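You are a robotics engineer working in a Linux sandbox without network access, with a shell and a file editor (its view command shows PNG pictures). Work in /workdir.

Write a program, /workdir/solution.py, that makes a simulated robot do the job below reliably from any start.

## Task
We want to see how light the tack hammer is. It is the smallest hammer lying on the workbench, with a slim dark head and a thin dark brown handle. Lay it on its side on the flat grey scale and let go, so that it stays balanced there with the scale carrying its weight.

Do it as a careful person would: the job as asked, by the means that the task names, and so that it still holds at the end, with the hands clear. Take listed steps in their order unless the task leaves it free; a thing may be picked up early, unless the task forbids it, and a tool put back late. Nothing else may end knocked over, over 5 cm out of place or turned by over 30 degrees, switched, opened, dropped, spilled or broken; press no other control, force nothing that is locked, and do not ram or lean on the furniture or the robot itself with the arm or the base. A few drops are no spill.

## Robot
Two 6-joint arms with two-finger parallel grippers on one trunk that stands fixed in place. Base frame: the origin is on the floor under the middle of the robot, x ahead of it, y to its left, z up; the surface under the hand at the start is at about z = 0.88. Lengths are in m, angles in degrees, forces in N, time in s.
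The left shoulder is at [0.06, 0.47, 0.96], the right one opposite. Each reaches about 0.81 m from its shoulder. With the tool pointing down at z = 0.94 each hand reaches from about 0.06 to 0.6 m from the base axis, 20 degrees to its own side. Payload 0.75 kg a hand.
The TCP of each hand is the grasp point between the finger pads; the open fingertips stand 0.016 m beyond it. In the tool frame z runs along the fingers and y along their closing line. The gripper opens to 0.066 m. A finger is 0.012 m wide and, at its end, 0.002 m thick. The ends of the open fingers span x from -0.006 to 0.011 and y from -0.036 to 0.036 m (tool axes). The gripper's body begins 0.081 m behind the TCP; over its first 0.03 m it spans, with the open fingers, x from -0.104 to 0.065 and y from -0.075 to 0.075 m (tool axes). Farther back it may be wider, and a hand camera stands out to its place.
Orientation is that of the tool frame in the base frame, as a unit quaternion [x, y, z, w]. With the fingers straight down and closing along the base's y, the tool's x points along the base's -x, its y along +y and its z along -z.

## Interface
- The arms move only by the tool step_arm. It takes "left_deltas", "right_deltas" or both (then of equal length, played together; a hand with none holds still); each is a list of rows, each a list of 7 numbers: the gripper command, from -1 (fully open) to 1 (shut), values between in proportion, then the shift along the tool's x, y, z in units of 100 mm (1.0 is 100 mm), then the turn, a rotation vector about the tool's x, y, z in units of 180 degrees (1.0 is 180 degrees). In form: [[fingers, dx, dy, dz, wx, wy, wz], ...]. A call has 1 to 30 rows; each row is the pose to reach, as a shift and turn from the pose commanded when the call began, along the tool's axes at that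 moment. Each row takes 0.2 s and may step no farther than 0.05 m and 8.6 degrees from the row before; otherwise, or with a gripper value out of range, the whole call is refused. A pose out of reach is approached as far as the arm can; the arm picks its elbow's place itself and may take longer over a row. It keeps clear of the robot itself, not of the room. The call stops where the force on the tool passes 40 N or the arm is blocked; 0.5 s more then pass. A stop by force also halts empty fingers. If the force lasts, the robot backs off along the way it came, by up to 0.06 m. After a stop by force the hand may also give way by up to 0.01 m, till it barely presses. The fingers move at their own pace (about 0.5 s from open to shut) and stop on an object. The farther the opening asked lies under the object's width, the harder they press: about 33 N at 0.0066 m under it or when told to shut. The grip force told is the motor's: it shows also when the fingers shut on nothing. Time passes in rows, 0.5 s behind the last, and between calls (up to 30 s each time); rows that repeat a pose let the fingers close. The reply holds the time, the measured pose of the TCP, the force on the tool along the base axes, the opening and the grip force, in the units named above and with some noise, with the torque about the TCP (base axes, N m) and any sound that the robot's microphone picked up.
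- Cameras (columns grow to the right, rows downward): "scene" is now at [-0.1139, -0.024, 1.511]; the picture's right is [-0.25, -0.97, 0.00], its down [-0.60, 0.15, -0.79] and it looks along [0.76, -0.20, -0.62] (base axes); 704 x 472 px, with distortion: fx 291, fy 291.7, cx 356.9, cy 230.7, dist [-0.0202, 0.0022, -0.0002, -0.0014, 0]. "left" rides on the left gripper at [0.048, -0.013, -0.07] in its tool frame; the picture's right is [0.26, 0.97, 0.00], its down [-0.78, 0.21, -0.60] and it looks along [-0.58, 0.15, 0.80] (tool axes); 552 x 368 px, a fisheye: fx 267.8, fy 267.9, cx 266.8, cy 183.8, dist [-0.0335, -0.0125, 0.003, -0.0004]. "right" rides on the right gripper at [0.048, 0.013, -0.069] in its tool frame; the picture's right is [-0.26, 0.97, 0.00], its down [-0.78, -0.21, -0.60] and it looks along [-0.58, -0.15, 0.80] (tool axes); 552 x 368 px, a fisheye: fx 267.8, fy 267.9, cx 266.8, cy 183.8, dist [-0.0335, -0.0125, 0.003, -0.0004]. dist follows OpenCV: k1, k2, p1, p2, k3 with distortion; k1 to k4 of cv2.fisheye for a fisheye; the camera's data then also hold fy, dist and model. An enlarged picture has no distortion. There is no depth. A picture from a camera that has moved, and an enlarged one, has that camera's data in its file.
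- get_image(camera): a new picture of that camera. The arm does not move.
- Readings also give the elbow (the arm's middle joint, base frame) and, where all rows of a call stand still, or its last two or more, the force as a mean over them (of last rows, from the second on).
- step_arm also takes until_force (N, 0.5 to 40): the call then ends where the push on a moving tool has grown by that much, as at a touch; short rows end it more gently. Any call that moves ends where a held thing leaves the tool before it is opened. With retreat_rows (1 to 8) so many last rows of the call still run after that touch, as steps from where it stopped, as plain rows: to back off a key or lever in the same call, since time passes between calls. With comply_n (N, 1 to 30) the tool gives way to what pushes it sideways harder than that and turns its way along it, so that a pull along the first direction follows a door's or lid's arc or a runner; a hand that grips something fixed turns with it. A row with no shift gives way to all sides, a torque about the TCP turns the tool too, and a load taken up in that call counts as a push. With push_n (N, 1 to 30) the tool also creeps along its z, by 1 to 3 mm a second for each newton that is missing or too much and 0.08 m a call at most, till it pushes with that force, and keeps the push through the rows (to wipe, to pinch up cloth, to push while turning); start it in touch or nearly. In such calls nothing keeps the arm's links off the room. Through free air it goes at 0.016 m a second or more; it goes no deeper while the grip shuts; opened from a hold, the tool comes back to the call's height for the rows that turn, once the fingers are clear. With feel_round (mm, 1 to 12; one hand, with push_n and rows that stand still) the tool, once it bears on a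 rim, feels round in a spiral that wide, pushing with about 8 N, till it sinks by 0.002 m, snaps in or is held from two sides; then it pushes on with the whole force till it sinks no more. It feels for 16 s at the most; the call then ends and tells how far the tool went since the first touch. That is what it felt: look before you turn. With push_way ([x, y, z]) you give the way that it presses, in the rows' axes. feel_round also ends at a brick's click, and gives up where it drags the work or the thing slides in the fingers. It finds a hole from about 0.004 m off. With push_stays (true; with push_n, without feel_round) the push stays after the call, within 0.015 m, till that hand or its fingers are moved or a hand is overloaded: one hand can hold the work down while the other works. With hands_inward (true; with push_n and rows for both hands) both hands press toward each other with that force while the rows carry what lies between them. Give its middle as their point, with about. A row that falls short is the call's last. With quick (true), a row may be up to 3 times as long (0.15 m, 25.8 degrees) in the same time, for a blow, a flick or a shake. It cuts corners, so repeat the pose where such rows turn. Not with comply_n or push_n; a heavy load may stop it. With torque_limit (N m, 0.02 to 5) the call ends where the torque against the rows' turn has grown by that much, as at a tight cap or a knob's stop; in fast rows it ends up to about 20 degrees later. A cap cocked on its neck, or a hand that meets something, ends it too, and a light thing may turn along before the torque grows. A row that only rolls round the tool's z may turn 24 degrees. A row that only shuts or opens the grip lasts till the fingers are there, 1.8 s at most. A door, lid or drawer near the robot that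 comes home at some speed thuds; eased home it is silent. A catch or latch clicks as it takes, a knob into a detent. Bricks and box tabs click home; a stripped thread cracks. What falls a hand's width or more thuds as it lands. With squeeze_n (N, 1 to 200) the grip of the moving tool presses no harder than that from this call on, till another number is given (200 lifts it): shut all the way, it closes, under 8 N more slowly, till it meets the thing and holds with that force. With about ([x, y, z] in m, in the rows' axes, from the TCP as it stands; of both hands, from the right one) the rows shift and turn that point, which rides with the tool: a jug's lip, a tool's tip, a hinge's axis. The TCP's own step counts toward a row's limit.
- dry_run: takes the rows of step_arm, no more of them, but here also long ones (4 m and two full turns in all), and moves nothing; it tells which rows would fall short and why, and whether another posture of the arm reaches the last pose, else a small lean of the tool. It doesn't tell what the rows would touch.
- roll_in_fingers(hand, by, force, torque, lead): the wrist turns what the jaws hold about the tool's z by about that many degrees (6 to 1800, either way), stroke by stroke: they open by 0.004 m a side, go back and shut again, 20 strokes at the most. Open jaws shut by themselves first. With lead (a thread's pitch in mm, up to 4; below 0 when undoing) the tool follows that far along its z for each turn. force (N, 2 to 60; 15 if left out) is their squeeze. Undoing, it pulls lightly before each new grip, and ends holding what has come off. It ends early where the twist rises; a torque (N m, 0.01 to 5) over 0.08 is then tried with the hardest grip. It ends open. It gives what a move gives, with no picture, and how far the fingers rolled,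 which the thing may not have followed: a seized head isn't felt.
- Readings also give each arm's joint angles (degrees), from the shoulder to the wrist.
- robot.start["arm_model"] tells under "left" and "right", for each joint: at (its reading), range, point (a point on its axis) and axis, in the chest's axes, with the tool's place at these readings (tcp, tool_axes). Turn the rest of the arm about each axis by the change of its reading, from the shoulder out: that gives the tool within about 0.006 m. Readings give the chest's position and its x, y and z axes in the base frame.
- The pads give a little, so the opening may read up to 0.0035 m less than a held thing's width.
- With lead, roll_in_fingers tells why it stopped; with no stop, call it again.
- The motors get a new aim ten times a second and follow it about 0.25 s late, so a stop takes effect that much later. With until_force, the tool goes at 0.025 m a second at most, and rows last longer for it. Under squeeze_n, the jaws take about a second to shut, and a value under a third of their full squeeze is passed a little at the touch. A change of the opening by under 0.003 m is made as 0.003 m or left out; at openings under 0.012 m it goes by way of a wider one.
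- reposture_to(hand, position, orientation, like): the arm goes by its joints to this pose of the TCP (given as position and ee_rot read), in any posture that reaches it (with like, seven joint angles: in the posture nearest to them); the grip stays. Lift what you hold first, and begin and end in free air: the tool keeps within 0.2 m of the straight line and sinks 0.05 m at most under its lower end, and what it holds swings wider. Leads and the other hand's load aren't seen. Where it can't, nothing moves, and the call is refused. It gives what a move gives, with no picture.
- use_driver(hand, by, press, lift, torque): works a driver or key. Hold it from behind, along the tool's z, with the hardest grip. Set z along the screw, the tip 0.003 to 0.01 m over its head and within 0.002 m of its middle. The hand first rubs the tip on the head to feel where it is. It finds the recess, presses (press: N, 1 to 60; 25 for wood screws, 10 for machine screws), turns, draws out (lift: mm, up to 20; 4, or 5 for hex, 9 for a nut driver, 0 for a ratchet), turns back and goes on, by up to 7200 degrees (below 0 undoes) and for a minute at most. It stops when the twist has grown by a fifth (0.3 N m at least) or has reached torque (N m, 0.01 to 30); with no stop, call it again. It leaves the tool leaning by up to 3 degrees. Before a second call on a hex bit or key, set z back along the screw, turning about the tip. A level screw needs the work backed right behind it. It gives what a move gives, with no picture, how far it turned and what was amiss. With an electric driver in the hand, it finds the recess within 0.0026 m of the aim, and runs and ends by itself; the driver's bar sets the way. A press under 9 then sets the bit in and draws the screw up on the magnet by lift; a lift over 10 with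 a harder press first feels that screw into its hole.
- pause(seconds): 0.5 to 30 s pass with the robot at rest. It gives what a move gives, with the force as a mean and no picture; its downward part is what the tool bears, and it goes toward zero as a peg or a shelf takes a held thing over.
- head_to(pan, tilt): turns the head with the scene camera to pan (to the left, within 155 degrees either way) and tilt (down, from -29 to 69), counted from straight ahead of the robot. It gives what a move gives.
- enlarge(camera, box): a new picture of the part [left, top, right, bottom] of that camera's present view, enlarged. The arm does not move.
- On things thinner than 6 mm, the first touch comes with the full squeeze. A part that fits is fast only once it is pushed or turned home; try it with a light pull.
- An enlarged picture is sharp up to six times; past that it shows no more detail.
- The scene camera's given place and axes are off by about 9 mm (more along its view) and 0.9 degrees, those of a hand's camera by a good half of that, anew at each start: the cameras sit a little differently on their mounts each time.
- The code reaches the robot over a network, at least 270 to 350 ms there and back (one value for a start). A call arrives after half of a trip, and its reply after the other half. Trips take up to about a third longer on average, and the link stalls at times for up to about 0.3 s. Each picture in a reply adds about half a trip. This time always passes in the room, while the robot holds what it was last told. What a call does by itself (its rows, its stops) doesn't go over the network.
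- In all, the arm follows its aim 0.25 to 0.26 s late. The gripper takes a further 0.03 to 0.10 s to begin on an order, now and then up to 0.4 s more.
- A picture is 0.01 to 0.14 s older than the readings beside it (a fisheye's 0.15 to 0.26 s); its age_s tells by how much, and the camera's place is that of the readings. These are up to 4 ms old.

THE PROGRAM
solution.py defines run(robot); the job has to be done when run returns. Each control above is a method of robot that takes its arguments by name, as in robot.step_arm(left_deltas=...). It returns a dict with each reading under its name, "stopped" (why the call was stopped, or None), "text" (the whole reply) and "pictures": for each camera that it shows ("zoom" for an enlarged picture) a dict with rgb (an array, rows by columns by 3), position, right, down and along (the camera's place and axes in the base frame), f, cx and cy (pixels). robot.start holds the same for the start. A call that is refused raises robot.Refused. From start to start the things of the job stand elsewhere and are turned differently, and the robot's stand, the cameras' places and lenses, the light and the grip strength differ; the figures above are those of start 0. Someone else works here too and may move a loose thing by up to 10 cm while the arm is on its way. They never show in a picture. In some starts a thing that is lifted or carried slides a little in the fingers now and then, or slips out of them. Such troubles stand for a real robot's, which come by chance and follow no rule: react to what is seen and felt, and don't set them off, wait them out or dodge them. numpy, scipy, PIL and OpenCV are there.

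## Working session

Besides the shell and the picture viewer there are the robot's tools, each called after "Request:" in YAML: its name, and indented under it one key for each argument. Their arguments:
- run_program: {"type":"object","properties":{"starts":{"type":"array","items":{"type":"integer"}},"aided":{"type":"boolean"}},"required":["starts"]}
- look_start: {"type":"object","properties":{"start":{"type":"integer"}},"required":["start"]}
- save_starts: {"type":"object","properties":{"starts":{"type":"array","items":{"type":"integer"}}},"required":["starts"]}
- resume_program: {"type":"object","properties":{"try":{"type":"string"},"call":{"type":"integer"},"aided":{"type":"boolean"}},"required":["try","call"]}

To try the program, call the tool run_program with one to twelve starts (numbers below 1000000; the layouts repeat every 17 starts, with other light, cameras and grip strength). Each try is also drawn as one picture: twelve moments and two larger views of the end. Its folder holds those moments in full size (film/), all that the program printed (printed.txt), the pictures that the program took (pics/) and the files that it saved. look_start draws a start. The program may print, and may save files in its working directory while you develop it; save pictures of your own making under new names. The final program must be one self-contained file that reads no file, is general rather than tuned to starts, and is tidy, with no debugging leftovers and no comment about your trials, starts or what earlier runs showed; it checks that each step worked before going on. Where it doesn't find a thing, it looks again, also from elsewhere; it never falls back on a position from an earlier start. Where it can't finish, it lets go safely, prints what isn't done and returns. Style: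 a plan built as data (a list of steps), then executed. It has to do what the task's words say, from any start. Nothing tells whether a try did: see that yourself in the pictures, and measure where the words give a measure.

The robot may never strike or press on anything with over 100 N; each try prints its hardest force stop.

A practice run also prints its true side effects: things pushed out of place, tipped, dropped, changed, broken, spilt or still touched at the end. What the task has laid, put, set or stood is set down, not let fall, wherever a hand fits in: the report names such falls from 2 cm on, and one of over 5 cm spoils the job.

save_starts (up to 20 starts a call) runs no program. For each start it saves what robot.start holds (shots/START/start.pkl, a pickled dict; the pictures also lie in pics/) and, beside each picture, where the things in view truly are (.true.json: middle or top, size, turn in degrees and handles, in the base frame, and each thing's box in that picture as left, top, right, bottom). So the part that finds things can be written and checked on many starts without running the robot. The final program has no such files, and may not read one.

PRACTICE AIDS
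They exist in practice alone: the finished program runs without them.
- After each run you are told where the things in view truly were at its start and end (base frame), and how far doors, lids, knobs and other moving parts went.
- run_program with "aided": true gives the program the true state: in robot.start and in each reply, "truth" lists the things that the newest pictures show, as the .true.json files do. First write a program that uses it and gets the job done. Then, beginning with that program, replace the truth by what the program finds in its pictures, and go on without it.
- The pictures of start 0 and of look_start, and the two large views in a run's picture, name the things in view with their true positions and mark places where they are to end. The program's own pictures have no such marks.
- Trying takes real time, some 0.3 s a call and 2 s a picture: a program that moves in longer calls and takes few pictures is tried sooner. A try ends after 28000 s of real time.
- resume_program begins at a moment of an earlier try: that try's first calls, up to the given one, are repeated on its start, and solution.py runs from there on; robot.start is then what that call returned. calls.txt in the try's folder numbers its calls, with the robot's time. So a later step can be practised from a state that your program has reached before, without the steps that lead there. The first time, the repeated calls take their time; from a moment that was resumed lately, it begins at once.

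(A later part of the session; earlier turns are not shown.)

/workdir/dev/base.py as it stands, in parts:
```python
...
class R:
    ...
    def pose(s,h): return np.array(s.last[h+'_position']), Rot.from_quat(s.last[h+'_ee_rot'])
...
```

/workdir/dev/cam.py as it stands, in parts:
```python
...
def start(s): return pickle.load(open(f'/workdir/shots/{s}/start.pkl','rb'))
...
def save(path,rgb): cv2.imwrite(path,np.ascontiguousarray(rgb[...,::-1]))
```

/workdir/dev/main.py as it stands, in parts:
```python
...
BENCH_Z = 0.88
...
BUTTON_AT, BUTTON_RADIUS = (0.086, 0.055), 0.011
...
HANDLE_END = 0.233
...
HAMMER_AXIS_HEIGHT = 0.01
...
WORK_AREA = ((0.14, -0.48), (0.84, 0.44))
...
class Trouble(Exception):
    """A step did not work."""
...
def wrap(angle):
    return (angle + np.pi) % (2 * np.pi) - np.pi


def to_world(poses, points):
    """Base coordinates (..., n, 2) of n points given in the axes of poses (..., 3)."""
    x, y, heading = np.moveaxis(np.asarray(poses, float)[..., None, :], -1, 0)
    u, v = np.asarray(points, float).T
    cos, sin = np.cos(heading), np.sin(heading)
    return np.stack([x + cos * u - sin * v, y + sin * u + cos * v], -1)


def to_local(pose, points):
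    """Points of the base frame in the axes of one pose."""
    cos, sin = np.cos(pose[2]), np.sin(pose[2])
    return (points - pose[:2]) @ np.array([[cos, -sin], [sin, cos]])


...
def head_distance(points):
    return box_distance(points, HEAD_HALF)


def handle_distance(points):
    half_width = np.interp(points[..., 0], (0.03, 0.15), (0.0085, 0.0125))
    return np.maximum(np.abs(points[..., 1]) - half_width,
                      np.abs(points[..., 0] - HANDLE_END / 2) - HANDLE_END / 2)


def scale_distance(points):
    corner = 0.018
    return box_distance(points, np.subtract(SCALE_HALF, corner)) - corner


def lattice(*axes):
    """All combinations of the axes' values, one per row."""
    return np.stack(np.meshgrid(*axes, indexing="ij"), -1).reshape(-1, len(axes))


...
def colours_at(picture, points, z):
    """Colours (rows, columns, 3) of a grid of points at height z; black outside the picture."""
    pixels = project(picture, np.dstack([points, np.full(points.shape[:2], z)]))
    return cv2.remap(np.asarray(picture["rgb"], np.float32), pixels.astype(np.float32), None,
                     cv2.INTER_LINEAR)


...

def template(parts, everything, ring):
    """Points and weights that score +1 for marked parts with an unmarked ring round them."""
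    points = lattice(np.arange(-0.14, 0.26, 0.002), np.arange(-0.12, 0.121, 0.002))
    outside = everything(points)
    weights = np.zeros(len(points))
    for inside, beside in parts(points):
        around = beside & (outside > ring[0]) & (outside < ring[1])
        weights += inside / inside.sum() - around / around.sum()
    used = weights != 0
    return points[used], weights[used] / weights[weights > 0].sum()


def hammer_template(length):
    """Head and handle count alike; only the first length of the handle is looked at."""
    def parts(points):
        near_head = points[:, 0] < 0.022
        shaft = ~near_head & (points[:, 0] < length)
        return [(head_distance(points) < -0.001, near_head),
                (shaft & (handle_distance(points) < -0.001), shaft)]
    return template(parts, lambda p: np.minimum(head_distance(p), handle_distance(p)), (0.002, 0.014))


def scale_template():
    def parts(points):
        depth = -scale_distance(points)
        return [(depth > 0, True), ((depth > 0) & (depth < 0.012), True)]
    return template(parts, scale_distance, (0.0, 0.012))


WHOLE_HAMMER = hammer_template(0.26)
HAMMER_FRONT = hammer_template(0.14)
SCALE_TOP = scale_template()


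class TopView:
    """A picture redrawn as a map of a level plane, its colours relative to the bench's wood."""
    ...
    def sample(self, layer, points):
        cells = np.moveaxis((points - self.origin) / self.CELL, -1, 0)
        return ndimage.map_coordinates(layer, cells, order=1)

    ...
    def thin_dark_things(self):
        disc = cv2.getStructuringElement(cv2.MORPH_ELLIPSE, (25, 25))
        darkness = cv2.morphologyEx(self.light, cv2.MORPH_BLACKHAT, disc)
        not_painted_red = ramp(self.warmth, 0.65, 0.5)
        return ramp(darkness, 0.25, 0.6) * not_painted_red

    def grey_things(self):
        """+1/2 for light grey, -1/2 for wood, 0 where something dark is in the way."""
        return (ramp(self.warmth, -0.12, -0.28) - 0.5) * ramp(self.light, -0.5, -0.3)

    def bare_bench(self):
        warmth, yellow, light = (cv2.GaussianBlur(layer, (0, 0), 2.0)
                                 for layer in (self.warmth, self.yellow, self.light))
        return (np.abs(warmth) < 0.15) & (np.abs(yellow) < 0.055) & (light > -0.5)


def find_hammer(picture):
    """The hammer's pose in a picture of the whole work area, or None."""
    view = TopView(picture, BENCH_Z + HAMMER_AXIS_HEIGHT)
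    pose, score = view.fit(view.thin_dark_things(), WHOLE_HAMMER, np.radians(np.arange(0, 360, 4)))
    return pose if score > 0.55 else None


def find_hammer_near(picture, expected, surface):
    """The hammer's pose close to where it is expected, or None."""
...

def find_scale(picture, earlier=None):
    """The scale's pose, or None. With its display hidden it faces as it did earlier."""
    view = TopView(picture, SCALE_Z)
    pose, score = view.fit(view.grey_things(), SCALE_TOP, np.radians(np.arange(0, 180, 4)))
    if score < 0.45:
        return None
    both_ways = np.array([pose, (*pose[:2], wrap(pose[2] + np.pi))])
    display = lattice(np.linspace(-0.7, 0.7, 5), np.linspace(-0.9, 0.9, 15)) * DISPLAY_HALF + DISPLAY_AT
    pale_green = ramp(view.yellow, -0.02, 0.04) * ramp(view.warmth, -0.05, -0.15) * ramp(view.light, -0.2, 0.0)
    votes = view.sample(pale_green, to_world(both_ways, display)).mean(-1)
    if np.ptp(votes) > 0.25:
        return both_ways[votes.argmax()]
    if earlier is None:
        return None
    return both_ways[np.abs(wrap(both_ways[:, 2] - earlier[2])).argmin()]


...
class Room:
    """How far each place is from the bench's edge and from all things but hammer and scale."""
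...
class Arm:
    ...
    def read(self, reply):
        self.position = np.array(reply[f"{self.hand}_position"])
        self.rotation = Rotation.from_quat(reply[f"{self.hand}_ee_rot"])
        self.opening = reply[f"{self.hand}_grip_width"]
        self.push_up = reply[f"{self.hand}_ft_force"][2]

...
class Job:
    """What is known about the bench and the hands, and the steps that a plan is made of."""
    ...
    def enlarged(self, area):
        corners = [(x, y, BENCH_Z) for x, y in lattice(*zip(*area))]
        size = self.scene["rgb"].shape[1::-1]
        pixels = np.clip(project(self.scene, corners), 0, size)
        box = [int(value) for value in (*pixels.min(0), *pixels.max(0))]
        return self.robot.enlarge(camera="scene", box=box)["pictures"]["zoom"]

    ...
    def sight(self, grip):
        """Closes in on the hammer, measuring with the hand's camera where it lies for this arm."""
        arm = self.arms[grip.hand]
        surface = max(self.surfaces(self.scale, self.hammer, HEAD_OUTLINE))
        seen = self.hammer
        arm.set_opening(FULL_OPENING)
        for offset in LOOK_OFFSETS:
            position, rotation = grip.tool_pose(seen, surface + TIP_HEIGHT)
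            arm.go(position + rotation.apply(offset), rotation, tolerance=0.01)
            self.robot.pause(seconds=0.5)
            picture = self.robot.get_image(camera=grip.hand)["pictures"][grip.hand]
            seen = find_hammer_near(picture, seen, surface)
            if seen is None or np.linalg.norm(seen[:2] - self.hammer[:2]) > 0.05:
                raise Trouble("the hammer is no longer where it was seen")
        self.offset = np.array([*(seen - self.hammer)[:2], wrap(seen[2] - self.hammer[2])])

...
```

View /tmp/a.png

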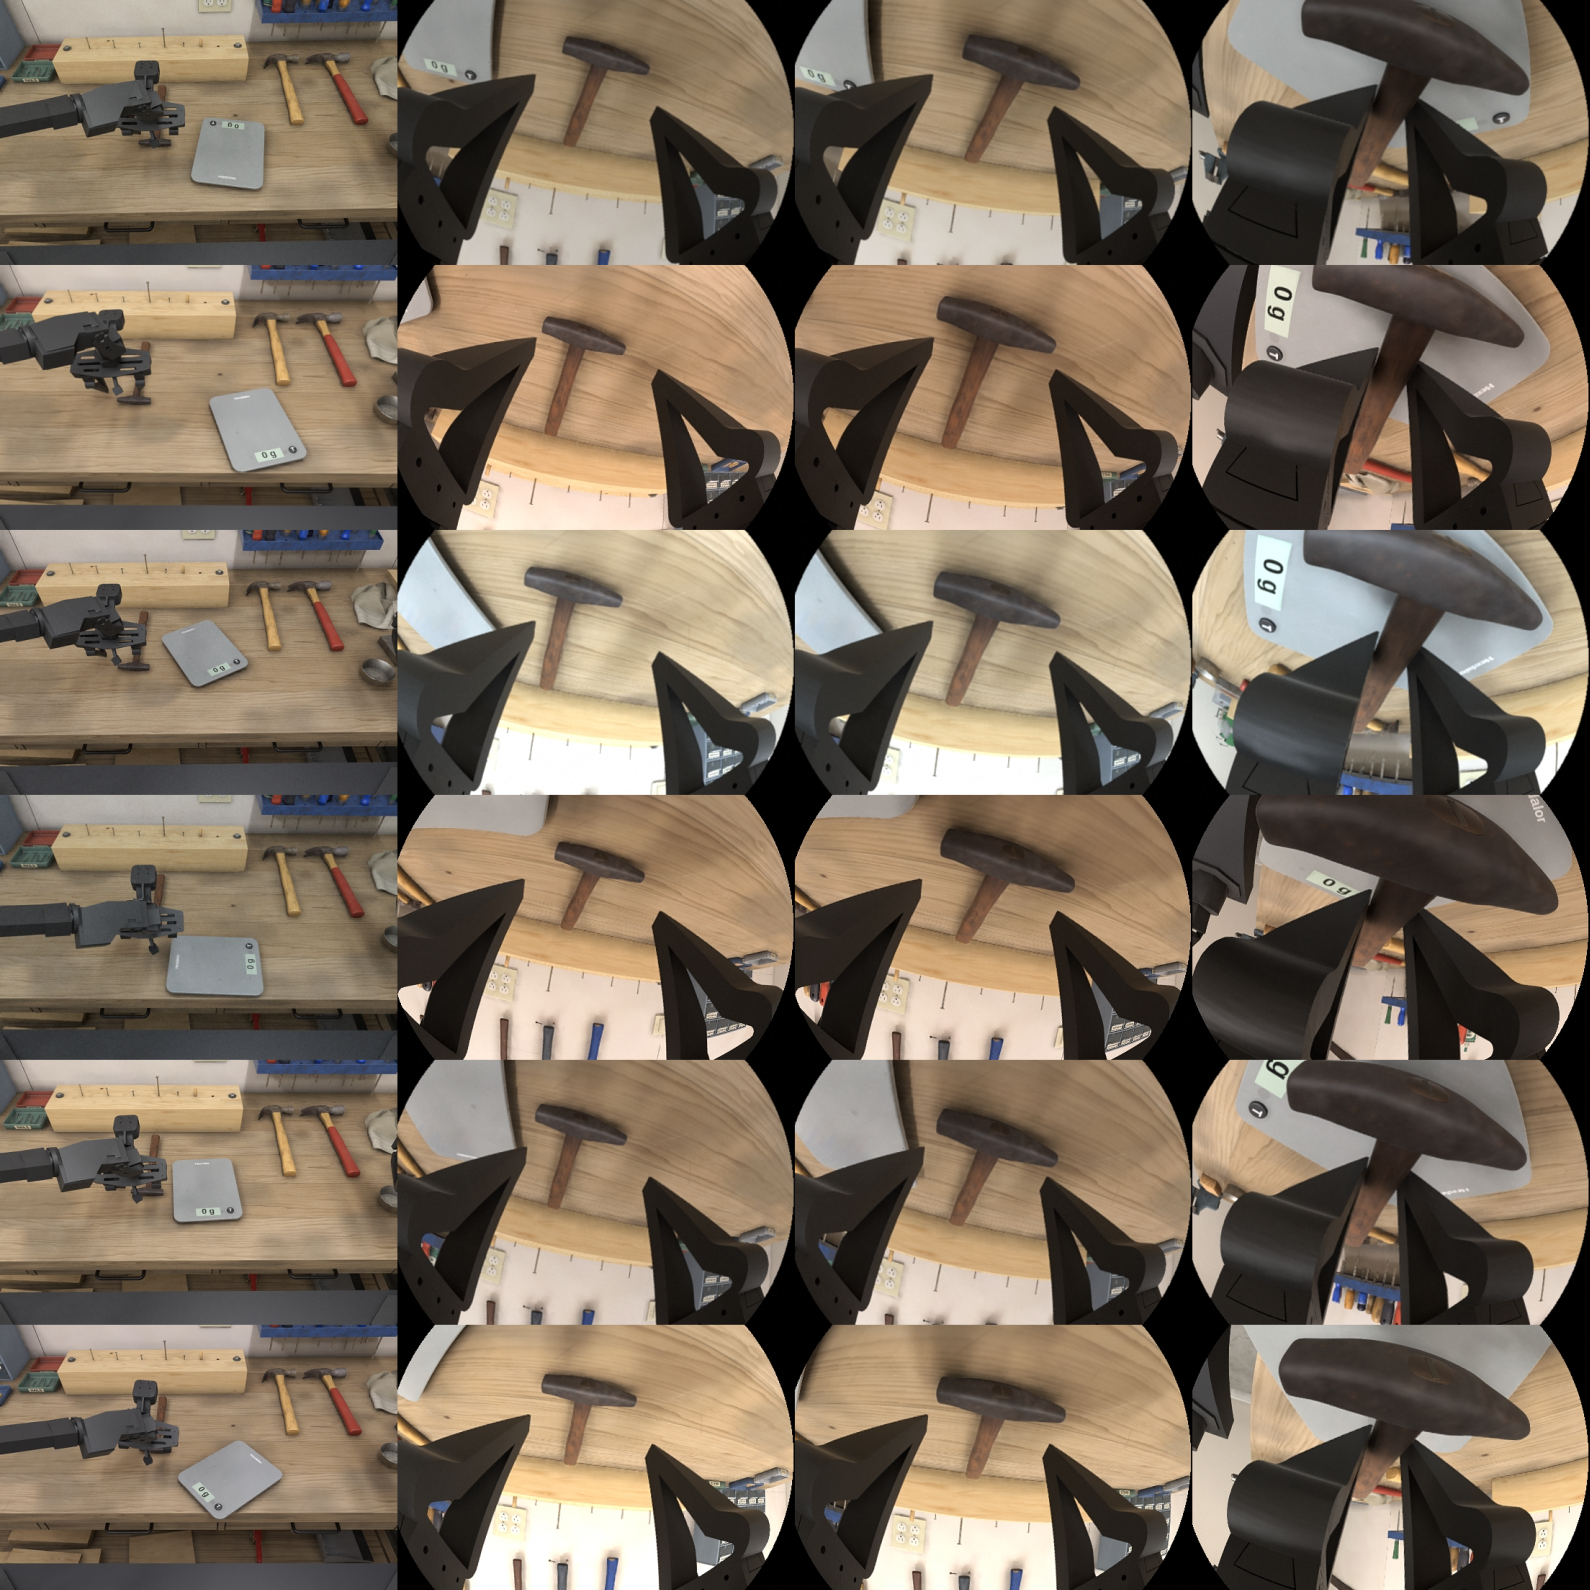

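```bash
cd /workdir; python - <<'EOF'
import re
s=open('dev/main.py').read()
old=s[s.index("def template(parts"):s.index("WHOLE_HAMMER = ")]
new='''def hammer_template(length):
    """Points and weights for a marked head and length of handle, each in an unmarked ring."""
    points = lattice(np.arange(-0.03, length, 0.002), np.arange(-0.06, 0.061, 0.002))
    head, handle = head_distance(points), handle_distance(points)
    ring = np.abs(np.minimum(head, handle) - 0.008) < 0.006
    front = points[:, 0] < 0.022
    weights = np.zeros(len(points))
    for inside, around in ((head < -0.001, ring & front), ((handle < -0.001) & ~front, ring & ~front)):
        weights += (inside / inside.sum() - around / around.sum()) / 2
    return points[weights != 0], weights[weights != 0]


def scale_template():
    """Points and weights for a marked top with a soft edge, which forgives a little error in size."""
    points = lattice(np.arange(-0.14, 0.141, 0.002), np.arange(-0.116, 0.117, 0.002))
    depth = -scale_distance(points) / 0.01
    edge = depth * np.exp(-depth ** 2 / 2)
    inner, outer, top = np.maximum(edge, 0), np.minimum(edge, 0), depth > 0
    return points, (inner / inner.sum() - outer / outer.sum() + 0.5 * top / top.sum()) / 1.25


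'''
s=s.replace(old,new)
s=s.replace('''    def bare_bench(self):''','''    def wood(self):
        return (self.warmth > -0.15) & (self.light > -0.4)

    def bare_bench(self):''')
s=s.replace('''def find_scale(picture, earlier=None):''','''def hammer_has_left(picture, hammer):
    """Whether bare wood shows where the hammer lay. The arm may hide most of that place."""
    view = TopView(picture, BENCH_Z + HAMMER_AXIS_HEIGHT)
    spine = np.vstack([lattice([0.0], np.arange(-0.032, 0.033, 0.004)),
                       lattice(np.arange(0.004, HANDLE_END - 0.008, 0.004), [0.0])])
    return view.sample(view.wood().astype(float), to_world(hammer, spine)).sum() > 2


def find_scale(picture, earlier=None):''')
s=s.replace('''            if seen is None or np.linalg.norm(seen[:2] - self.hammer[:2]) > 0.05:
                raise Trouble("the hammer is no longer where it was seen")
''','''            if (seen is None or np.linalg.norm(seen[:2] - self.hammer[:2]) > 0.07
                    or hammer_has_left(self.enlarged(WORK_AREA), self.hammer)):
                raise Trouble("the hammer is no longer where it was seen")
''')
open('dev/main.py','w').write(s)
EOF
cat > dev/wrap.py <<'EOF'


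import pickle as _pk
class _Rec:
    def __init__(s, r):
        s._r = r; s.start = r.start; s.Refused = r.Refused; s.log = [('start', {}, r.start)]
    def __getattr__(s, n):
        f = getattr(s._r, n)
        def g(**k):
            rep = f(**k); s.log.append((n, k, rep)); return rep
        return g
_run = run
def run(robot):
    rec = _Rec(robot)
    _exec = Job.execute
    def execute(self, steps):
        for st in steps:
            rec.log.append(('step', {'name': st[0].__name__, 'args': [tuple(a) if isinstance(a, tuple) else a for a in st[1:]], 'hammer': self.hammer, 'scale': self.scale, 'offset': self.offset, 'table_z': self.table_z}, {}))
            _exec(self, [st])
    Job.execute = execute
    try:
        _run(rec)
    finally:
        Job.execute = _exec
        _pk.dump(rec.log, open('log.pkl', 'wb'))
EOF
cat dev/main.py dev/wrap.py > solution.py; python dev/t_vision.py
```

```text
1 H [-31.0  -8.0   0.0]/0.80 S [-25.4  -3.3   0.8]/0.96 hov [0.4 1.4 0.2]/0.66 fin [-0.3 -0.5 -0.1]/0.87 0.70 True | far [-17.2  12.9  -1.7]/0.83 near [-11.4  11.9  -2.1]/0.73 over None 0.9s
2 H [-6.4  0.1 -1.0]/0.72 S [-7.0 -9.3 -0.3]/0.87 hov [-4.1 -0.2  0.3]/0.65 fin [-0.4  1.4  0.3]/0.78 0.68 True | far [-2.2 -0.2 -3.8]/0.80 near [-3.6 -0.6 -3.8]/0.82 over [ 7.4 -1.8 -2.7]/0.59 0.9s
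6 H [-18.3  23.8  -1.2]/0.74 S [-22.2  26.1   0.0]/0.95 hov [-0.4  0.5  0.5]/0.86 fin [ 0.1 -0.1  0.1]/0.94 0.65 False | far [ 12.3 -14.5  -4.0]/0.69 near [  2.3 -16.0  -3.8]/0.60 over [ 13.9 -13.4  -3.9]/0.57 0.9s
7 H [-11.2  -0.1  -0.5]/0.77 S [-11.7   4.9   0.5]/0.94 hov [-0.2  0.2 -0.1]/0.72 fin [ 0.2  0.5 -0.0]/0.85 0.73 True | far [-1.5  0.6 -3.6]/0.77 near [ 0.1  1.7 -3.7]/0.77 over [12.0  3.6 -2.9]/0.60 0.9s
8 H [-18.2  -2.7  -1.4]/0.75 S [-16.6  -4.4   0.1]/0.97 hov [-1.1 -0.0  0.4]/0.68 fin [0.3 0.6 0.2]/0.87 0.71 True | far [11.0  0.2 -4.4]/0.73 near [ 6.9  0.6 -4.7]/0.70 over [15.5  1.8 -4.1]/0.64 0.9s
9 H [-5.0  0.0  0.0]/0.77 S [-2.8  2.2  0.2]/0.94 hov [-0.5  0.8  0.7]/0.65 fin [ 0.4  0.1 -0.1]/0.86 0.73 True | far [-23.1   1.9  -4.2]/0.78 near [-17.2   3.9  -4.1]/0.75 over [ 3.1  4.9 -3.6]/0.55 1.0s
10 H [1.0 2.0 0.0]/0.76 S [6.4 3.8 0.7]/0.95 hov [-0.1  0.1  0.0]/0.94 fin [ 0.0 -0.0 -0.0]/0.95 0.72 False | far [-2.2  1.6 -5.2]/0.79 near [-2.5  2.9 -5.5]/0.82 over [11.8  2.9 -4.6]/0.62 0.9s
11 H [-1.0  6.0  0.0]/0.74 S [3.3 6.9 0.4]/0.94 hov [ 0.3  0.0 -0.2]/0.86 fin [-0.0 -0.0  0.0]/0.94 0.69 False | far [-15.2   9.5   2.1]/0.80 near [-8.5  6.4  2.0]/0.75 over None 0.9s
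13 H [ 7.0 16.0  0.0]/0.75 S [ 9.2 15.1  0.2]/0.94 hov [-3.5  1.0  1.5]/0.66 fin [0.4 0.6 0.2]/0.85 0.71 True | far [ 2.1  3.3 -3.4]/0.75 near [ 2.8  2.8 -3.8]/0.75 over [ 9.6  4.6 -4.0]/0.63 0.9s
14 H [-14.7   4.1  -0.5]/0.74 S [-13.0   5.2   0.7]/0.96 hov [-1.7  0.6  0.5]/0.71 fin [-0.0 -0.0 -0.0]/0.87 0.73 False | far [ 8.0 -4.0  0.0]/0.75 near [ 2.0 -4.0  0.0]/0.72 over [18.0 -4.0  0.0]/0.61 0.9s
15 H [-15.4  -2.0  -1.0]/0.77 S [-11.5  -0.0  -0.1]/0.93 hov [-0.1  0.4 -0.3]/0.71 fin [-0.5 -0.1  0.0]/0.85 0.73 True | far [-9.5  1.8  2.6]/0.75 near [-8.8  1.8  1.9]/0.68 over None 0.9s
16 H [-0.1 -3.3 -1.8]/0.72 S [-0.9 -4.0 -0.7]/0.89 hov [-0.3  0.1 -0.1]/0.90 fin [-0.0  0.1  0.0]/0.89 0.65 False | far [13.6 -2.1 -1.9]/0.77 near [ 9.4 -4.3 -2.4]/0.78 over [17.5 -7.1 -1.2]/0.56 0.9s
```

Request:
run_program:
  starts: [100,101,102,103,104,105]

```text
start 100: the program ran to its end; ended at 89 s after 69 calls; force stops 0; side effects: none; picture: runs/004_start100/film.png
truly, at the start (base frame, m): tack hammer middle [0.592, 0.123, 0.89], turned -90.0 degrees; bench scale middle [0.38, -0.077, 0.889], turned -142.0 degrees; bench scale tare button middle [0.284, -0.043, 0.899], slid to -0.0 (shut 0.0, open 0.002); measuring tool drawer middle [0.529, 0.19, 0.746], slid to 0.0 (shut 0.0, open 0.36)
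truly, at the end (base frame, m): tack hammer middle [0.453, -0.113, 0.907], turned -120.0 degrees; bench scale middle [0.38, -0.077, 0.889], turned -142.0 degrees; oil dish middle [0.445, -0.515, 0.894], turned -90.0 degrees; sanding block middle [0.355, -0.61, 0.895], turned -78.0 degrees; steel bench block middle [0.535, -0.63, 0.892], turned -84.0 degrees; vice jaw middle [0.285, -0.8, 0.949], slid to 0.0 (shut 0.0, open 0.08); vice screw bar middle [0.21, -0.8, 0.926], turned to 0.0 degrees (shut 0.0, open 200.0); bench scale tare button middle [0.284, -0.043, 0.899], slid to -0.0 (shut 0.0, open 0.002); finishing tool drawer middle [0.529, -0.31, 0.746], slid to 0.0 (shut 0.0, open 0.36)
truly, parts that move: bench scale tare button slides from 0 (shut) to 2 (open) mm: -0 at the start, -0 to -0 on the way, -0 at the end; measuring tool drawer slides from 0 (shut) to 360 (open) mm: 0 at the start, 0 to 0 on the way, 0 at the end; vice jaw slides from 0 (shut) to 80 (open) mm: 0 at the start, 0 to 0 on the way, 0 at the end; finishing tool drawer slides from 0 (shut) to 360 (open) mm: 0 at the start, 0 to 0 on the way, 0 at the end; vice screw bar turns from 0 (shut) to 200 (open) degrees: 0 at the start, 0 to 0 on the way, 0 at the end
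left hand takes the hammer to the scale
done: the tack hammer lies on the scale

start 101: the program ran to its end; ended at 165 s after 138 calls; force stops 0; side effects: none; picture: runs/004_start101/film.png
truly, at the start (base frame, m): tack hammer middle [0.542, 0.173, 0.89], turned -90.0 degrees; bench scale middle [0.307, -0.179, 0.889], turned -175.0 degrees; bench scale tare button middle [0.244, -0.099, 0.899], slid to -0.0 (shut 0.0, open 0.002); finishing tool drawer middle [0.479, -0.26, 0.746], slid to 0.0 (shut 0.0, open 0.36); measuring tool drawer middle [0.479, 0.24, 0.746], slid to 0.0 (shut 0.0, open 0.36); oil dish middle [0.395, -0.465, 0.894], turned -90.0 degrees
truly, at the end (base frame, m): tack hammer middle [0.364, -0.151, 0.907], turned -73.0 degrees; bench scale middle [0.307, -0.179, 0.889], turned -175.0 degrees; oil dish middle [0.395, -0.465, 0.894], turned -90.0 degrees; sanding block middle [0.305, -0.56, 0.895], turned -78.0 degrees; steel bench block middle [0.485, -0.58, 0.892], turned -84.0 degrees; vice jaw middle [0.235, -0.75, 0.949], slid to 0.0 (shut 0.0, open 0.08); bench scale tare button middle [0.244, -0.099, 0.899], slid to -0.0 (shut 0.0, open 0.002); vice screw bar middle [0.16, -0.75, 0.926], turned to 0.0 degrees (shut 0.0, open 200.0); finishing tool drawer middle [0.479, -0.26, 0.746], slid to 0.0 (shut 0.0, open 0.36); measuring tool drawer middle [0.479, 0.24, 0.746], slid to 0.0 (shut 0.0, open 0.36); pine block middle [0.56, -0.73, 0.924], turned -94.0 degrees
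truly, parts that move: bench scale tare button slides from 0 (shut) to 2 (open) mm: -0 at the start, -0 to -0 on the way, -0 at the end; finishing tool drawer slides from 0 (shut) to 360 (open) mm: 0 at the start, 0 to 0 on the way, 0 at the end; measuring tool drawer slides from 0 (shut) to 360 (open) mm: 0 at the start, 0 to 0 on the way, 0 at the end; vice jaw slides from 0 (shut) to 80 (open) mm: 0 at the start, 0 to 0 on the way, 0 at the end; vice screw bar turns from 0 (shut) to 200 (open) degrees: 0 at the start, 0 to 0 on the way, 0 at the end
left hand takes the hammer to the free bench
right hand takes the hammer to the scale
done: the tack hammer lies on the scale

start 102: the program ran to its end; ended at 257 s after 218 calls; force stops 0; side effects: none; picture: runs/004_start102/film.png
truly, at the start (base frame, m): tack hammer middle [0.592, 0.173, 0.89], turned -90.0 degrees; bench scale middle [0.386, -0.181, 0.889], turned 173.0 degrees; bench scale tare button middle [0.341, -0.089, 0.899], slid to -0.0 (shut 0.0, open 0.002); tack tray middle [0.61, 0.75, 0.891], turned -90.0 degrees; finishing tool drawer middle [0.529, -0.26, 0.746], slid to 0.0 (shut 0.0, open 0.36); gripping tool drawer middle [0.529, 0.74, 0.746], slid to 0.0 (shut 0.0, open 0.36); oil dish middle [0.445, -0.465, 0.894], turned -90.0 degrees; dowel middle [0.724, 0.709, 0.889], turned 99.0 degrees; dowel middle [0.724, 0.763, 0.889], turned 89.0 degrees; dowel tray middle [0.73, 0.75, 0.891], turned -90.0 degrees; dowel middle [0.736, 0.736, 0.889], turned 94.0 degrees
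truly, at the end (base frame, m): tack hammer middle [0.592, 0.173, 0.89], turned -90.0 degrees; bench scale middle [0.386, -0.181, 0.889], turned 173.0 degrees; sanding block middle [0.355, -0.56, 0.895], turned -78.0 degrees; oil dish middle [0.445, -0.465, 0.894], turned -90.0 degrees; vice jaw middle [0.285, -0.75, 0.949], slid to 0.0 (shut 0.0, open 0.08); steel bench block middle [0.535, -0.58, 0.892], turned -84.0 degrees; vice screw bar middle [0.21, -0.75, 0.926], turned to 0.0 degrees (shut 0.0, open 200.0); bench scale tare button middle [0.341, -0.089, 0.899], slid to -0.0 (shut 0.0, open 0.002); finishing tool drawer middle [0.529, -0.26, 0.746], slid to 0.0 (shut 0.0, open 0.36)
truly, parts that move: bench scale tare button slides from 0 (shut) to 2 (open) mm: -0 at the start, -0 to -0 on the way, -0 at the end; finishing tool drawer slides from 0 (shut) to 360 (open) mm: 0 at the start, 0 to 0 on the way, 0 at the end; gripping tool drawer slides from 0 (shut) to 360 (open) mm: 0 at the start, 0 to 0 on the way, 0 at the end; vice jaw slides from 0 (shut) to 80 (open) mm: 0 at the start, 0 to 0 on the way, 0 at the end; vice screw bar turns from 0 (shut) to 200 (open) degrees: 0 at the start, 0 to 0 on the way, 0 at the end
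the scale is not to be seen
the scale is not to be seen
the scale is not to be seen
the scale is not to be seen
the scale is not to be seen
the scale is not to be seen
the scale is not to be seen
the scale is not to be seen
the scale is not to be seen
the scale is not to be seen
the scale is not to be seen
the scale is not to be seen
the scale is not to be seen
the scale is not to be seen
the scale is not to be seen
the scale is not to be seen
the scale is not to be seen
the scale is not to be seen
the scale is not to be seen
the scale is not to be seen
the scale is not to be seen
the scale is not to be seen
the scale is not to be seen
the scale is not to be seen
not done: the tack hammer is not confirmed to lie on the scale

start 103: the program ran to its end; ended at 92 s after 72 calls; force stops 0; side effects: none; picture: runs/004_start103/film.png
truly, at the start (base frame, m): tack hammer middle [0.542, 0.123, 0.89], turned -90.0 degrees; bench scale middle [0.396, -0.073, 0.889], turned 80.0 degrees; bench scale tare button middle [0.49, -0.033, 0.899], slid to -0.0 (shut 0.0, open 0.002); measuring tool drawer middle [0.479, 0.19, 0.746], slid to 0.0 (shut 0.0, open 0.36); finishing tool drawer middle [0.479, -0.31, 0.746], slid to 0.0 (shut 0.0, open 0.36); oil dish middle [0.395, -0.515, 0.894], turned -90.0 degrees; started spike middle [0.77, 0.11, 0.991], turned -90.0 degrees; tall nail middle [0.77, 0.35, 0.982], turned -90.0 degrees
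truly, at the end (base frame, m): tack hammer middle [0.378, -0.152, 0.906], turned -179.0 degrees; bench scale middle [0.396, -0.073, 0.889], turned 80.0 degrees; oil dish middle [0.395, -0.515, 0.894], turned -90.0 degrees; sanding block middle [0.305, -0.61, 0.895], turned -78.0 degrees; steel bench block middle [0.485, -0.63, 0.892], turned -84.0 degrees; vice jaw middle [0.235, -0.8, 0.949], slid to 0.0 (shut 0.0, open 0.08); finishing tool drawer middle [0.479, -0.31, 0.746], slid to 0.0 (shut 0.0, open 0.36); vice screw bar middle [0.16, -0.8, 0.926], turned to 0.0 degrees (shut 0.0, open 200.0); tack tray middle [0.56, 0.7, 0.891], turned -90.0 degrees
truly, parts that move: bench scale tare button slides from 0 (shut) to 2 (open) mm: -0 at the start, -0 to -0 on the way, -0 at the end; measuring tool drawer slides from 0 (shut) to 360 (open) mm: 0 at the start, 0 to 0 on the way, 0 at the end; finishing tool drawer slides from 0 (shut) to 360 (open) mm: 0 at the start, 0 to 0 on the way, 0 at the end; vice jaw slides from 0 (shut) to 80 (open) mm: 0 at the start, 0 to 0 on the way, 0 at the end; vice screw bar turns from 0 (shut) to 200 (open) degrees: 0 at the start, 0 to 0 on the way, 0 at the end
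left hand takes the hammer to the scale
done: the tack hammer lies on the scale

start 104: the program ran to its end; ended at 101 s after 80 calls; force stops 0; side effects: none; picture: runs/004_start104/film.png
truly, at the start (base frame, m): tack hammer middle [0.542, 0.173, 0.89], turned -90.0 degrees; bench scale middle [0.347, -0.123, 0.889], turned -76.0 degrees; bench scale tare button middle [0.277, -0.197, 0.899], slid to -0.0 (shut 0.0, open 0.002); tack tray middle [0.56, 0.75, 0.891], turned -90.0 degrees; gripping tool drawer middle [0.479, 0.74, 0.746], slid to 0.0 (shut 0.0, open 0.36); finishing tool drawer middle [0.479, -0.26, 0.746], slid to 0.0 (shut 0.0, open 0.36); oil dish middle [0.395, -0.465, 0.894], turned -90.0 degrees; dowel middle [0.674, 0.709, 0.889], turned 99.0 degrees; dowel middle [0.674, 0.763, 0.889], turned 89.0 degrees; dowel tray middle [0.68, 0.75, 0.891], turned -90.0 degrees; dowel middle [0.686, 0.736, 0.889], turned 94.0 degrees; dowel middle [0.686, 0.79, 0.889], turned 84.0 degrees
truly, at the end (base frame, m): tack hammer middle [0.363, -0.183, 0.907], turned -160.0 degrees; bench scale middle [0.347, -0.123, 0.889], turned -76.0 degrees; oil dish middle [0.395, -0.465, 0.894], turned -90.0 degrees; sanding block middle [0.305, -0.56, 0.895], turned -78.0 degrees; bench scale tare button middle [0.277, -0.197, 0.899], slid to -0.0 (shut 0.0, open 0.002); steel bench block middle [0.485, -0.58, 0.892], turned -84.0 degrees; vice jaw middle [0.235, -0.75, 0.949], slid to 0.0 (shut 0.0, open 0.08); vice screw bar middle [0.16, -0.75, 0.926], turned to 0.0 degrees (shut 0.0, open 200.0); finishing tool drawer middle [0.479, -0.26, 0.746], slid to 0.0 (shut 0.0, open 0.36); measuring tool drawer middle [0.479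, 0.24, 0.746], slid to 0.0 (shut 0.0, open 0.36); pine block middle [0.56, -0.73, 0.924], turned -94.0 degrees
truly, parts that move: bench scale tare button slides from 0 (shut) to 2 (open) mm: -0 at the start, -0 to -0 on the way, -0 at the end; gripping tool drawer slides from 0 (shut) to 360 (open) mm: 0 at the start, 0 to 0 on the way, 0 at the end; finishing tool drawer slides from 0 (shut) to 360 (open) mm: 0 at the start, 0 to 0 on the way, 0 at the end; measuring tool drawer slides from 0 (shut) to 360 (open) mm: 0 at the start, 0 to 0 on the way, 0 at the end; vice jaw slides from 0 (shut) to 80 (open) mm: 0 at the start, 0 to 0 on the way, 0 at the end; vice screw bar turns from 0 (shut) to 200 (open) degrees: 0 at the start, 0 to 0 on the way, 0 at the end
left hand takes the hammer to the scale
done: the tack hammer lies on the scale

start 105: the program ran to its end; ended at 178 s after 143 calls; force stops 0; side effects: none; picture: runs/004_start105/film.png
truly, at the start (base frame, m): tack hammer middle [0.542, 0.123, 0.89], turned -90.0 degrees; bench scale middle [0.341, -0.218, 0.889], turned -177.0 degrees; bench scale tare button middle [0.281, -0.135, 0.899], slid to -0.0 (shut 0.0, open 0.002); tack tray middle [0.56, 0.7, 0.891], turned -90.0 degrees; gripping tool drawer middle [0.479, 0.69, 0.746], slid to 0.0 (shut 0.0, open 0.36); dowel middle [0.674, 0.713, 0.889], turned 89.0 degrees; dowel middle [0.674, 0.659, 0.889], turned 99.0 degrees; dowel tray middle [0.68, 0.7, 0.891], turned -90.0 degrees; dowel middle [0.686, 0.686, 0.889], turned 94.0 degrees; dowel middle [0.686, 0.74, 0.889], turned 84.0 degrees; oil dish middle [0.395, -0.515, 0.894], turned -90.0 degrees; finishing tool drawer middle [0.479, -0.31, 0.746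], slid to 0.0 (shut 0.0, open 0.36)
truly, at the end (base frame, m): tack hammer middle [0.406, -0.193, 0.907], turned -74.0 degrees; bench scale middle [0.341, -0.218, 0.889], turned -177.0 degrees; oil dish middle [0.395, -0.515, 0.894], turned -90.0 degrees; sanding block middle [0.305, -0.61, 0.895], turned -78.0 degrees; bench scale tare button middle [0.281, -0.135, 0.899], slid to -0.0 (shut 0.0, open 0.002); steel bench block middle [0.485, -0.63, 0.892], turned -84.0 degrees; vice jaw middle [0.235, -0.8, 0.949], slid to 0.0 (shut 0.0, open 0.08); finishing tool drawer middle [0.479, -0.31, 0.746], slid to 0.0 (shut 0.0, open 0.36); vice screw bar middle [0.16, -0.8, 0.926], turned to 0.0 degrees (shut 0.0, open 200.0); tack tray middle [0.56, 0.7, 0.891], turned -90.0 degrees
truly, parts that move: bench scale tare button slides from 0 (shut) to 2 (open) mm: -0 at the start, -0 to -0 on the way, -0 at the end; gripping tool drawer slides from 0 (shut) to 360 (open) mm: 0 at the start, 0 to 0 on the way, 0 at the end; finishing tool drawer slides from 0 (shut) to 360 (open) mm: 0 at the start, 0 to 0 on the way, 0 at the end; measuring tool drawer slides from 0 (shut) to 360 (open) mm: 0 at the start, 0 to 0 on the way, 0 at the end; vice jaw slides from 0 (shut) to 80 (open) mm: 0 at the start, 0 to 0 on the way, 0 at the end; vice screw bar turns from 0 (shut) to 200 (open) degrees: 0 at the start, 0 to 0 on the way, 0 at the end
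left hand takes the hammer to the free bench
right hand takes the hammer to the scale
done: the tack hammer lies on the scale
```

```bash
cd /workdir; cat > /tmp/t.py <<'EOF'
import sys,glob,time,pickle; sys.path.insert(0,'/workdir/dev')
import numpy as np, cv2, main as M
from cam import truth, save
np.set_printoptions(precision=3, suppress=True, linewidth=200, floatmode='fixed')
log=pickle.load(open(f'/workdir/runs/004_start102/log.pkl','rb'))
Z=[r['pictures']['zoom'] for n,k,r in log if n=='enlarge']
row=[]
for z in Z[:3]:
    v=M.TopView(z,M.SCALE_Z); pose,sc=v.fit(v.grey_things(),M.SCALE_TOP,np.radians(np.arange(0,180,4)))
    both=np.array([pose,pose+(0,0,np.pi)])
    display = M.lattice(np.linspace(-0.7, 0.7, 5), np.linspace(-0.9, 0.9, 15)) * M.DISPLAY_HALF + M.DISPLAY_AT
    print(pose,sc,[ (np.percentile(v.sample(l,M.to_world(both,display)),[25,50,75],axis=-1).T) for l in (v.yellow,v.warmth,v.light)])
    row.append(np.vstack([M.colours_at(z,v.points,M.SCALE_Z).astype(np.uint8)[::-1,::-1], np.dstack([((v.grey_things()+.5)*255).astype(np.uint8)]*3)[::-1,::-1]]))
save('/tmp/a.png',np.hstack(row))
EOF
python /tmp/t.py
```

```text
[ 0.381 -0.180  1.429] 0.9516049680874745 [array([[-0.067, -0.047, -0.031],
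       [-0.077, -0.072, -0.068]]), array([[-0.387, -0.383, -0.381],
       [-0.389, -0.387, -0.384]]), array([[0.111, 0.285, 0.329],
       [0.178, 0.189, 0.231]])]
[ 0.378 -0.176  1.429] 0.9520424862093858 [array([[-0.066, -0.050, -0.030],
       [-0.076, -0.071, -0.067]]), array([[-0.388, -0.386, -0.384],
       [-0.389, -0.386, -0.384]]), array([[0.078, 0.289, 0.324],
       [0.178, 0.186, 0.225]])]
[ 0.383 -0.185  1.430] 0.9485159450014974 [array([[-0.063, -0.049, -0.035],
       [-0.076, -0.072, -0.068]]), array([[-0.388, -0.386, -0.381],
       [-0.389, -0.386, -0.383]]), array([[0.107, 0.271, 0.322],
       [0.172, 0.184, 0.241]])]
```

View /tmp/a.png

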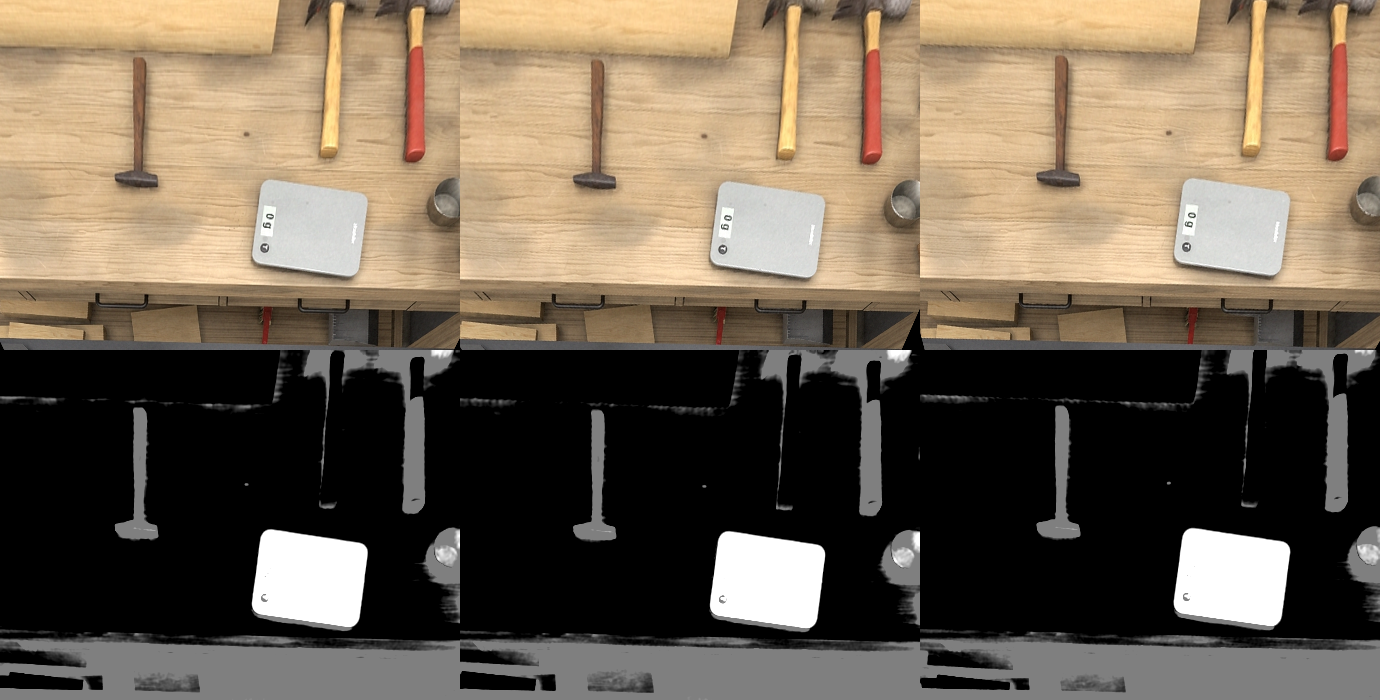

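```bash
cd /workdir; python - <<'EOF'
s=open('dev/main.py').read()
old=s[s.index("    both_ways = np.array([pose"):s.index("    if earlier is None:")]
new='''    both_ways = np.array([pose, (*pose[:2], wrap(pose[2] + np.pi))])
    votes = [view.dark_spot(to_world(way, [BUTTON_AT])[0]) for way in both_ways]
    if np.ptp(votes) > 0.2:
        return both_ways[np.argmax(votes)]
'''
s=s.replace(old,new)
s=s.replace('With its display hidden it faces','With its button hidden it faces')
s=s.replace('''    def wood(self):''','''    def dark_spot(self, place):
        """How much darker than all round it a button-sized spot near the place is."""
        centres = place + lattice(*[np.arange(-0.008, 0.0081, 0.002)] * 2)[:, None]
        angles = np.radians(np.arange(0, 360, 15))
        circle = BUTTON_RADIUS * np.column_stack([np.cos(angles), np.sin(angles)])
        spot, ring = (self.sample(self.light, centres + size * circle) for size in (0.6, 1.5))
        return max(0.0, np.max(ring.min(-1) - spot.mean(-1)))

    def wood(self):''')
open('dev/main.py','w').write(s)
EOF
cat > dev/t_photo.py <<'EOF'
import sys,glob,time,pickle; sys.path.insert(0,'/workdir/dev')
import numpy as np, cv2, main as M
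from multiprocessing import Pool
cv2.setNumThreads(1)
np.set_printoptions(precision=2, suppress=True, linewidth=200, floatmode='fixed')
scores=[]; spots=[]
_fit=M.TopView.fit
def fit(self,*a):
    p,s=_fit(self,*a); scores.append(s); return p,s
M.TopView.fit=fit
_ds=M.TopView.dark_spot
def ds(self,*a):
    s=_ds(self,*a); spots.append(s); return s
M.TopView.dark_spot=ds
def alter(pic,wood,blur,noise,gamma,cast,seed):
    rng=np.random.default_rng(seed); im=pic['rgb'].astype(np.float32)/255
    im=im**gamma*np.array(cast); g=np.percentile(im[...,1],70); im=im*wood/255/g
    if blur: im=cv2.GaussianBlur(im,(0,0),blur)
    im=np.clip(im*255+rng.normal(0,noise,im.shape),0,255).astype(np.uint8)
    return {**pic,'rgb':im}
ALT={'same':None,'dim':(70,0,4,1,(1,1,1)),'bright':(205,0,2,1,(1,1,1)),'vbright':(225,0,2,1,(1,1,1)),'blur':(140,1.5,5,1,(1,1,1)),'flat':(150,0,2,0.8,(1,1,1)),'hard':(140,0,2,1.25,(1,1,1)),'warmbr':(195,0,2,1,(1.12,1,0.85)),'coldbr':(195,0,2,1,(0.9,1,1.15))}
def d(a,b): return np.inf if a is None or b is None else np.linalg.norm(M.to_world(a,[(0,0),(0.1,0)])-M.to_world(b,[(0,0),(0.1,0)]),axis=-1).max()*1000
def one(path):
    log=pickle.load(open(path,'rb'))
    Z=[r['pictures']['zoom'] for n,k,r in log if n=='enlarge']
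    L=[r['pictures']['left'] for n,k,r in log if n=='get_image' and k['camera']=='left']
    h0=M.find_hammer(Z[0]); s0=M.find_scale(Z[0]); n0=[M.find_hammer_near(l,h0,0.88) for l in L[:2]]
    r0=M.Room(Z[0],h0,s0); out={}
    for name,a in ALT.items():
        f=(lambda p:p) if a is None else (lambda p:alter(p,*a,0))
        z=f(Z[0]); h=M.find_hammer(z); hs=scores[-1]; s=M.find_scale(z); ss=scores[-1]; sp=abs(spots[-1]-spots[-2])
        ns=[];nd=[]
        for l,n in zip(L[:2],n0):
            nd.append(d(M.find_hammer_near(f(l),h0,0.88),n)); ns.append(scores[-1])
        r=M.Room(z,h0,s0)
        out[name]=[hs,d(h,h0),ss,d(s,s0),sp,min(ns,default=1),max(nd,default=0),((r.distance==0)&(r0.distance>0.01)).mean()*100,((r.distance>0.01)&(r0.distance==0)).mean()*100,M.hammer_has_left(z,h0)]
    return out
if __name__=='__main__':
    paths=sorted(sum((glob.glob(f'/workdir/runs/{p}_start*/log.pkl') for p in sys.argv[1:]),[]))
    with Pool(2) as p: R=p.map(one,paths)
    print('hs dh ss ds spot near dnear extra-obst missed-obst left')
    for name in ALT:
        a=np.array([r[name] for r in R],float); print(f'{name:8s}',np.array([a[:,i].min() if i in (0,2,4,5) else a[:,i].max() for i in range(10)]))
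EOF
time python dev/t_photo.py 003 004
```

```text
hs dh ss ds spot near dnear extra-obst missed-obst left
same     [0.70 0.00 0.86 0.00 0.38 0.59 0.00 0.00 0.00 0.00]
dim      [0.67 1.90 0.87 0.27 0.38 0.59 1.33 0.49 0.62 0.00]
bright   [0.70 1.87 0.86 0.12 0.41 0.61 0.29 5.30 0.06 0.00]
vbright  [ 0.70  1.88  0.84  0.49  0.43  0.61  0.35 12.65  0.18  0.00]
blur     [0.65 2.65 0.87 0.65 0.29 0.58 1.98 0.20 0.33 0.00]
flat     [0.55 1.26 0.87 1.03 0.32 0.42  inf 0.00 3.73 1.00]
hard     [0.77 2.00 0.85 1.09 0.47 0.70 2.87 1.28 0.00 0.00]
warmbr   [0.70 1.85 0.85 0.42 0.40 0.61 0.28 6.19 0.19 0.00]
coldbr   [0.70 1.85 0.84 0.76 0.40 0.61 0.28 0.83 0.05 0.00]
real	1m50.017s
user	3m36.132s
sys	0m1.486s
```

```bash
cd /workdir; cat > /tmp/t.py <<'EOF'
import sys,glob,time,pickle; sys.path.insert(0,'/workdir/dev')
import numpy as np, cv2, main as M
from cam import truth, save, start
np.set_printoptions(precision=2, suppress=True, linewidth=200, floatmode='fixed')
print([np.median(M.colours_at(start(s)['pictures']['scene'],M.lattice(np.arange(0.28,0.6,0.004),np.arange(0.2,0.4,0.004))[None],0.88)[0],axis=0).astype(int).tolist() for s in range(17)])
ims=[]
for path in sorted(glob.glob('/workdir/runs/00[34]_start*/log.pkl')):
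    log=pickle.load(open(path,'rb'))
    Z=[r['pictures']['zoom'] for n,k,r in log if n=='enlarge']
    L=[r['pictures']['left'] for n,k,r in log if n=='get_image' and k['camera']=='left']
    h=M.find_hammer(Z[0]); v=M.TopView(Z[0],0.89); e=v.thin_dark_things()
    p=M.to_local(h,v.points); e2=e*(np.minimum(M.head_distance(p),M.handle_distance(p))>0.012)
    fp,fs=v.fit(e2,M.WHOLE_HAMMER,np.radians(np.arange(0,360,4)))
    out=f'{path[14:-8]} wood {np.median(M.colours_at(Z[0],v.points,0.89)[60:200,330:],axis=(0,1))} false {fs:.2f} {fp}'
    for l in L[:2]:
        n=M.find_hammer_near(l,h,0.88); mid=M.to_world(h,[(0.05,0)])[0]
        v=M.TopView(l,0.89,(mid-0.16,mid+0.16)); e=v.thin_dark_things(); hd=h[2]+np.radians(np.arange(-32,33,4))
        n,s=v.fit(e,M.HAMMER_FRONT,hd); p=M.to_local(n,v.points); e2=e*(np.minimum(M.head_distance(p),M.handle_distance(p))>0.012)
        out+=f' | {s:.2f} false {v.fit(e2,M.HAMMER_FRONT,hd)[1]:.2f}'
        if s<0.70: ims.append(np.vstack([M.colours_at(l,v.points,0.89).astype(np.uint8)[::-1,::-1][:160,:160],np.dstack([(e*255).astype(np.uint8)]*3)[::-1,::-1][:160,:160]]))
    print(out)
save('/tmp/a.png',cv2.resize(np.hstack(ims),None,fx=1.6,fy=1.6))
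EOF
python /tmp/t.py
```

```text
[[163, 137, 110], [156, 135, 104], [151, 128, 99], [178, 155, 123], [183, 158, 125], [172, 150, 123], [178, 154, 117], [154, 132, 104], [133, 110, 88], [128, 113, 90], [152, 131, 106], [158, 135, 105], [167, 145, 112], [160, 135, 105], [152, 128, 98], [166, 142, 114], [174, 147, 114]]
003_start1 wood [148.01 128.57  99.28] false 0.40 [0.15 0.22 1.60] | 0.83 false 0.43 | 0.72 false 0.49
003_start10 wood [156.60 136.35 110.10] false 0.55 [ 0.19  0.43 -1.57] | 0.80 false 0.38 | 0.82 false 0.47
003_start11 wood [171.86 147.67 113.98] false 0.52 [ 0.19  0.43 -1.54] | 0.80 false 0.59 | 0.75 false 0.50
003_start13 wood [162.95 139.93 110.63] false 0.42 [ 0.17  0.39 -1.49] | 0.76 false 0.39 | 0.75 false 0.38
003_start14 wood [171.32 146.95 113.90] false 0.42 [ 0.16  0.39 -1.50] | 0.75 false 0.47 | 0.71 false 0.44
003_start15 wood [155.32 132.60 107.16] false 0.52 [0.18 0.23 1.53] | 0.74 false 0.25 | 0.68 false 0.31
003_start16 wood [154.30 130.50 101.12] false 0.44 [0.17 0.25 1.51] | 0.76 false 0.39 | 0.76 false 0.44
003_start2 wood [165.93 142.43 111.91] false 0.42 [ 0.16  0.39 -1.50] | 0.80 false 0.47 | 0.82 false 0.45
003_start6 wood [176.50 153.82 117.65] false 0.37 [ 0.18 -0.32  1.61] | 0.69 false 0.42 | 0.59 false 0.41
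003_start7 wood [153.82 132.65 105.61] false 0.42 [ 0.19 -0.31  1.63] | 0.77 false 0.52 | 0.77 false 0.43
003_start8 wood [152.91 129.54 103.69] false 0.42 [0.15 0.25 1.59] | 0.73 false 0.41 | 0.70 false 0.47
003_start9 wood [136.40 121.52  97.59] false 0.41 [ 0.18 -0.33  1.60] | 0.77 false 0.24 | 0.75 false 0.29
004_start100 wood [182.50 152.08 118.33] false 0.47 [0.17 0.23 1.53] | 0.77 false 0.27 | 0.73 false 0.33
004_start101 wood [181.70 153.81 120.03] false 0.40 [ 0.19 -0.21 -1.63] | 0.77 false 0.45 | 0.84 false 0.47
004_start102 wood [211.79 182.17 143.34] false 0.47 [ 0.20 -0.31  1.46]
004_start103 wood [174.21 149.25 116.50] false 0.41 [ 0.18 -0.33  1.60] | 0.80 false 0.33 | 0.75 false 0.47
004_start104 wood [181.27 153.85 122.98] false 0.44 [0.18 0.26 1.54] | 0.68 false 0.26 | 0.70 false 0.33
004_start105 wood [169.05 143.88 114.84] false 0.41 [ 0.19 -0.25 -1.59] | 0.80 false 0.42 | 0.84 false 0.41
```

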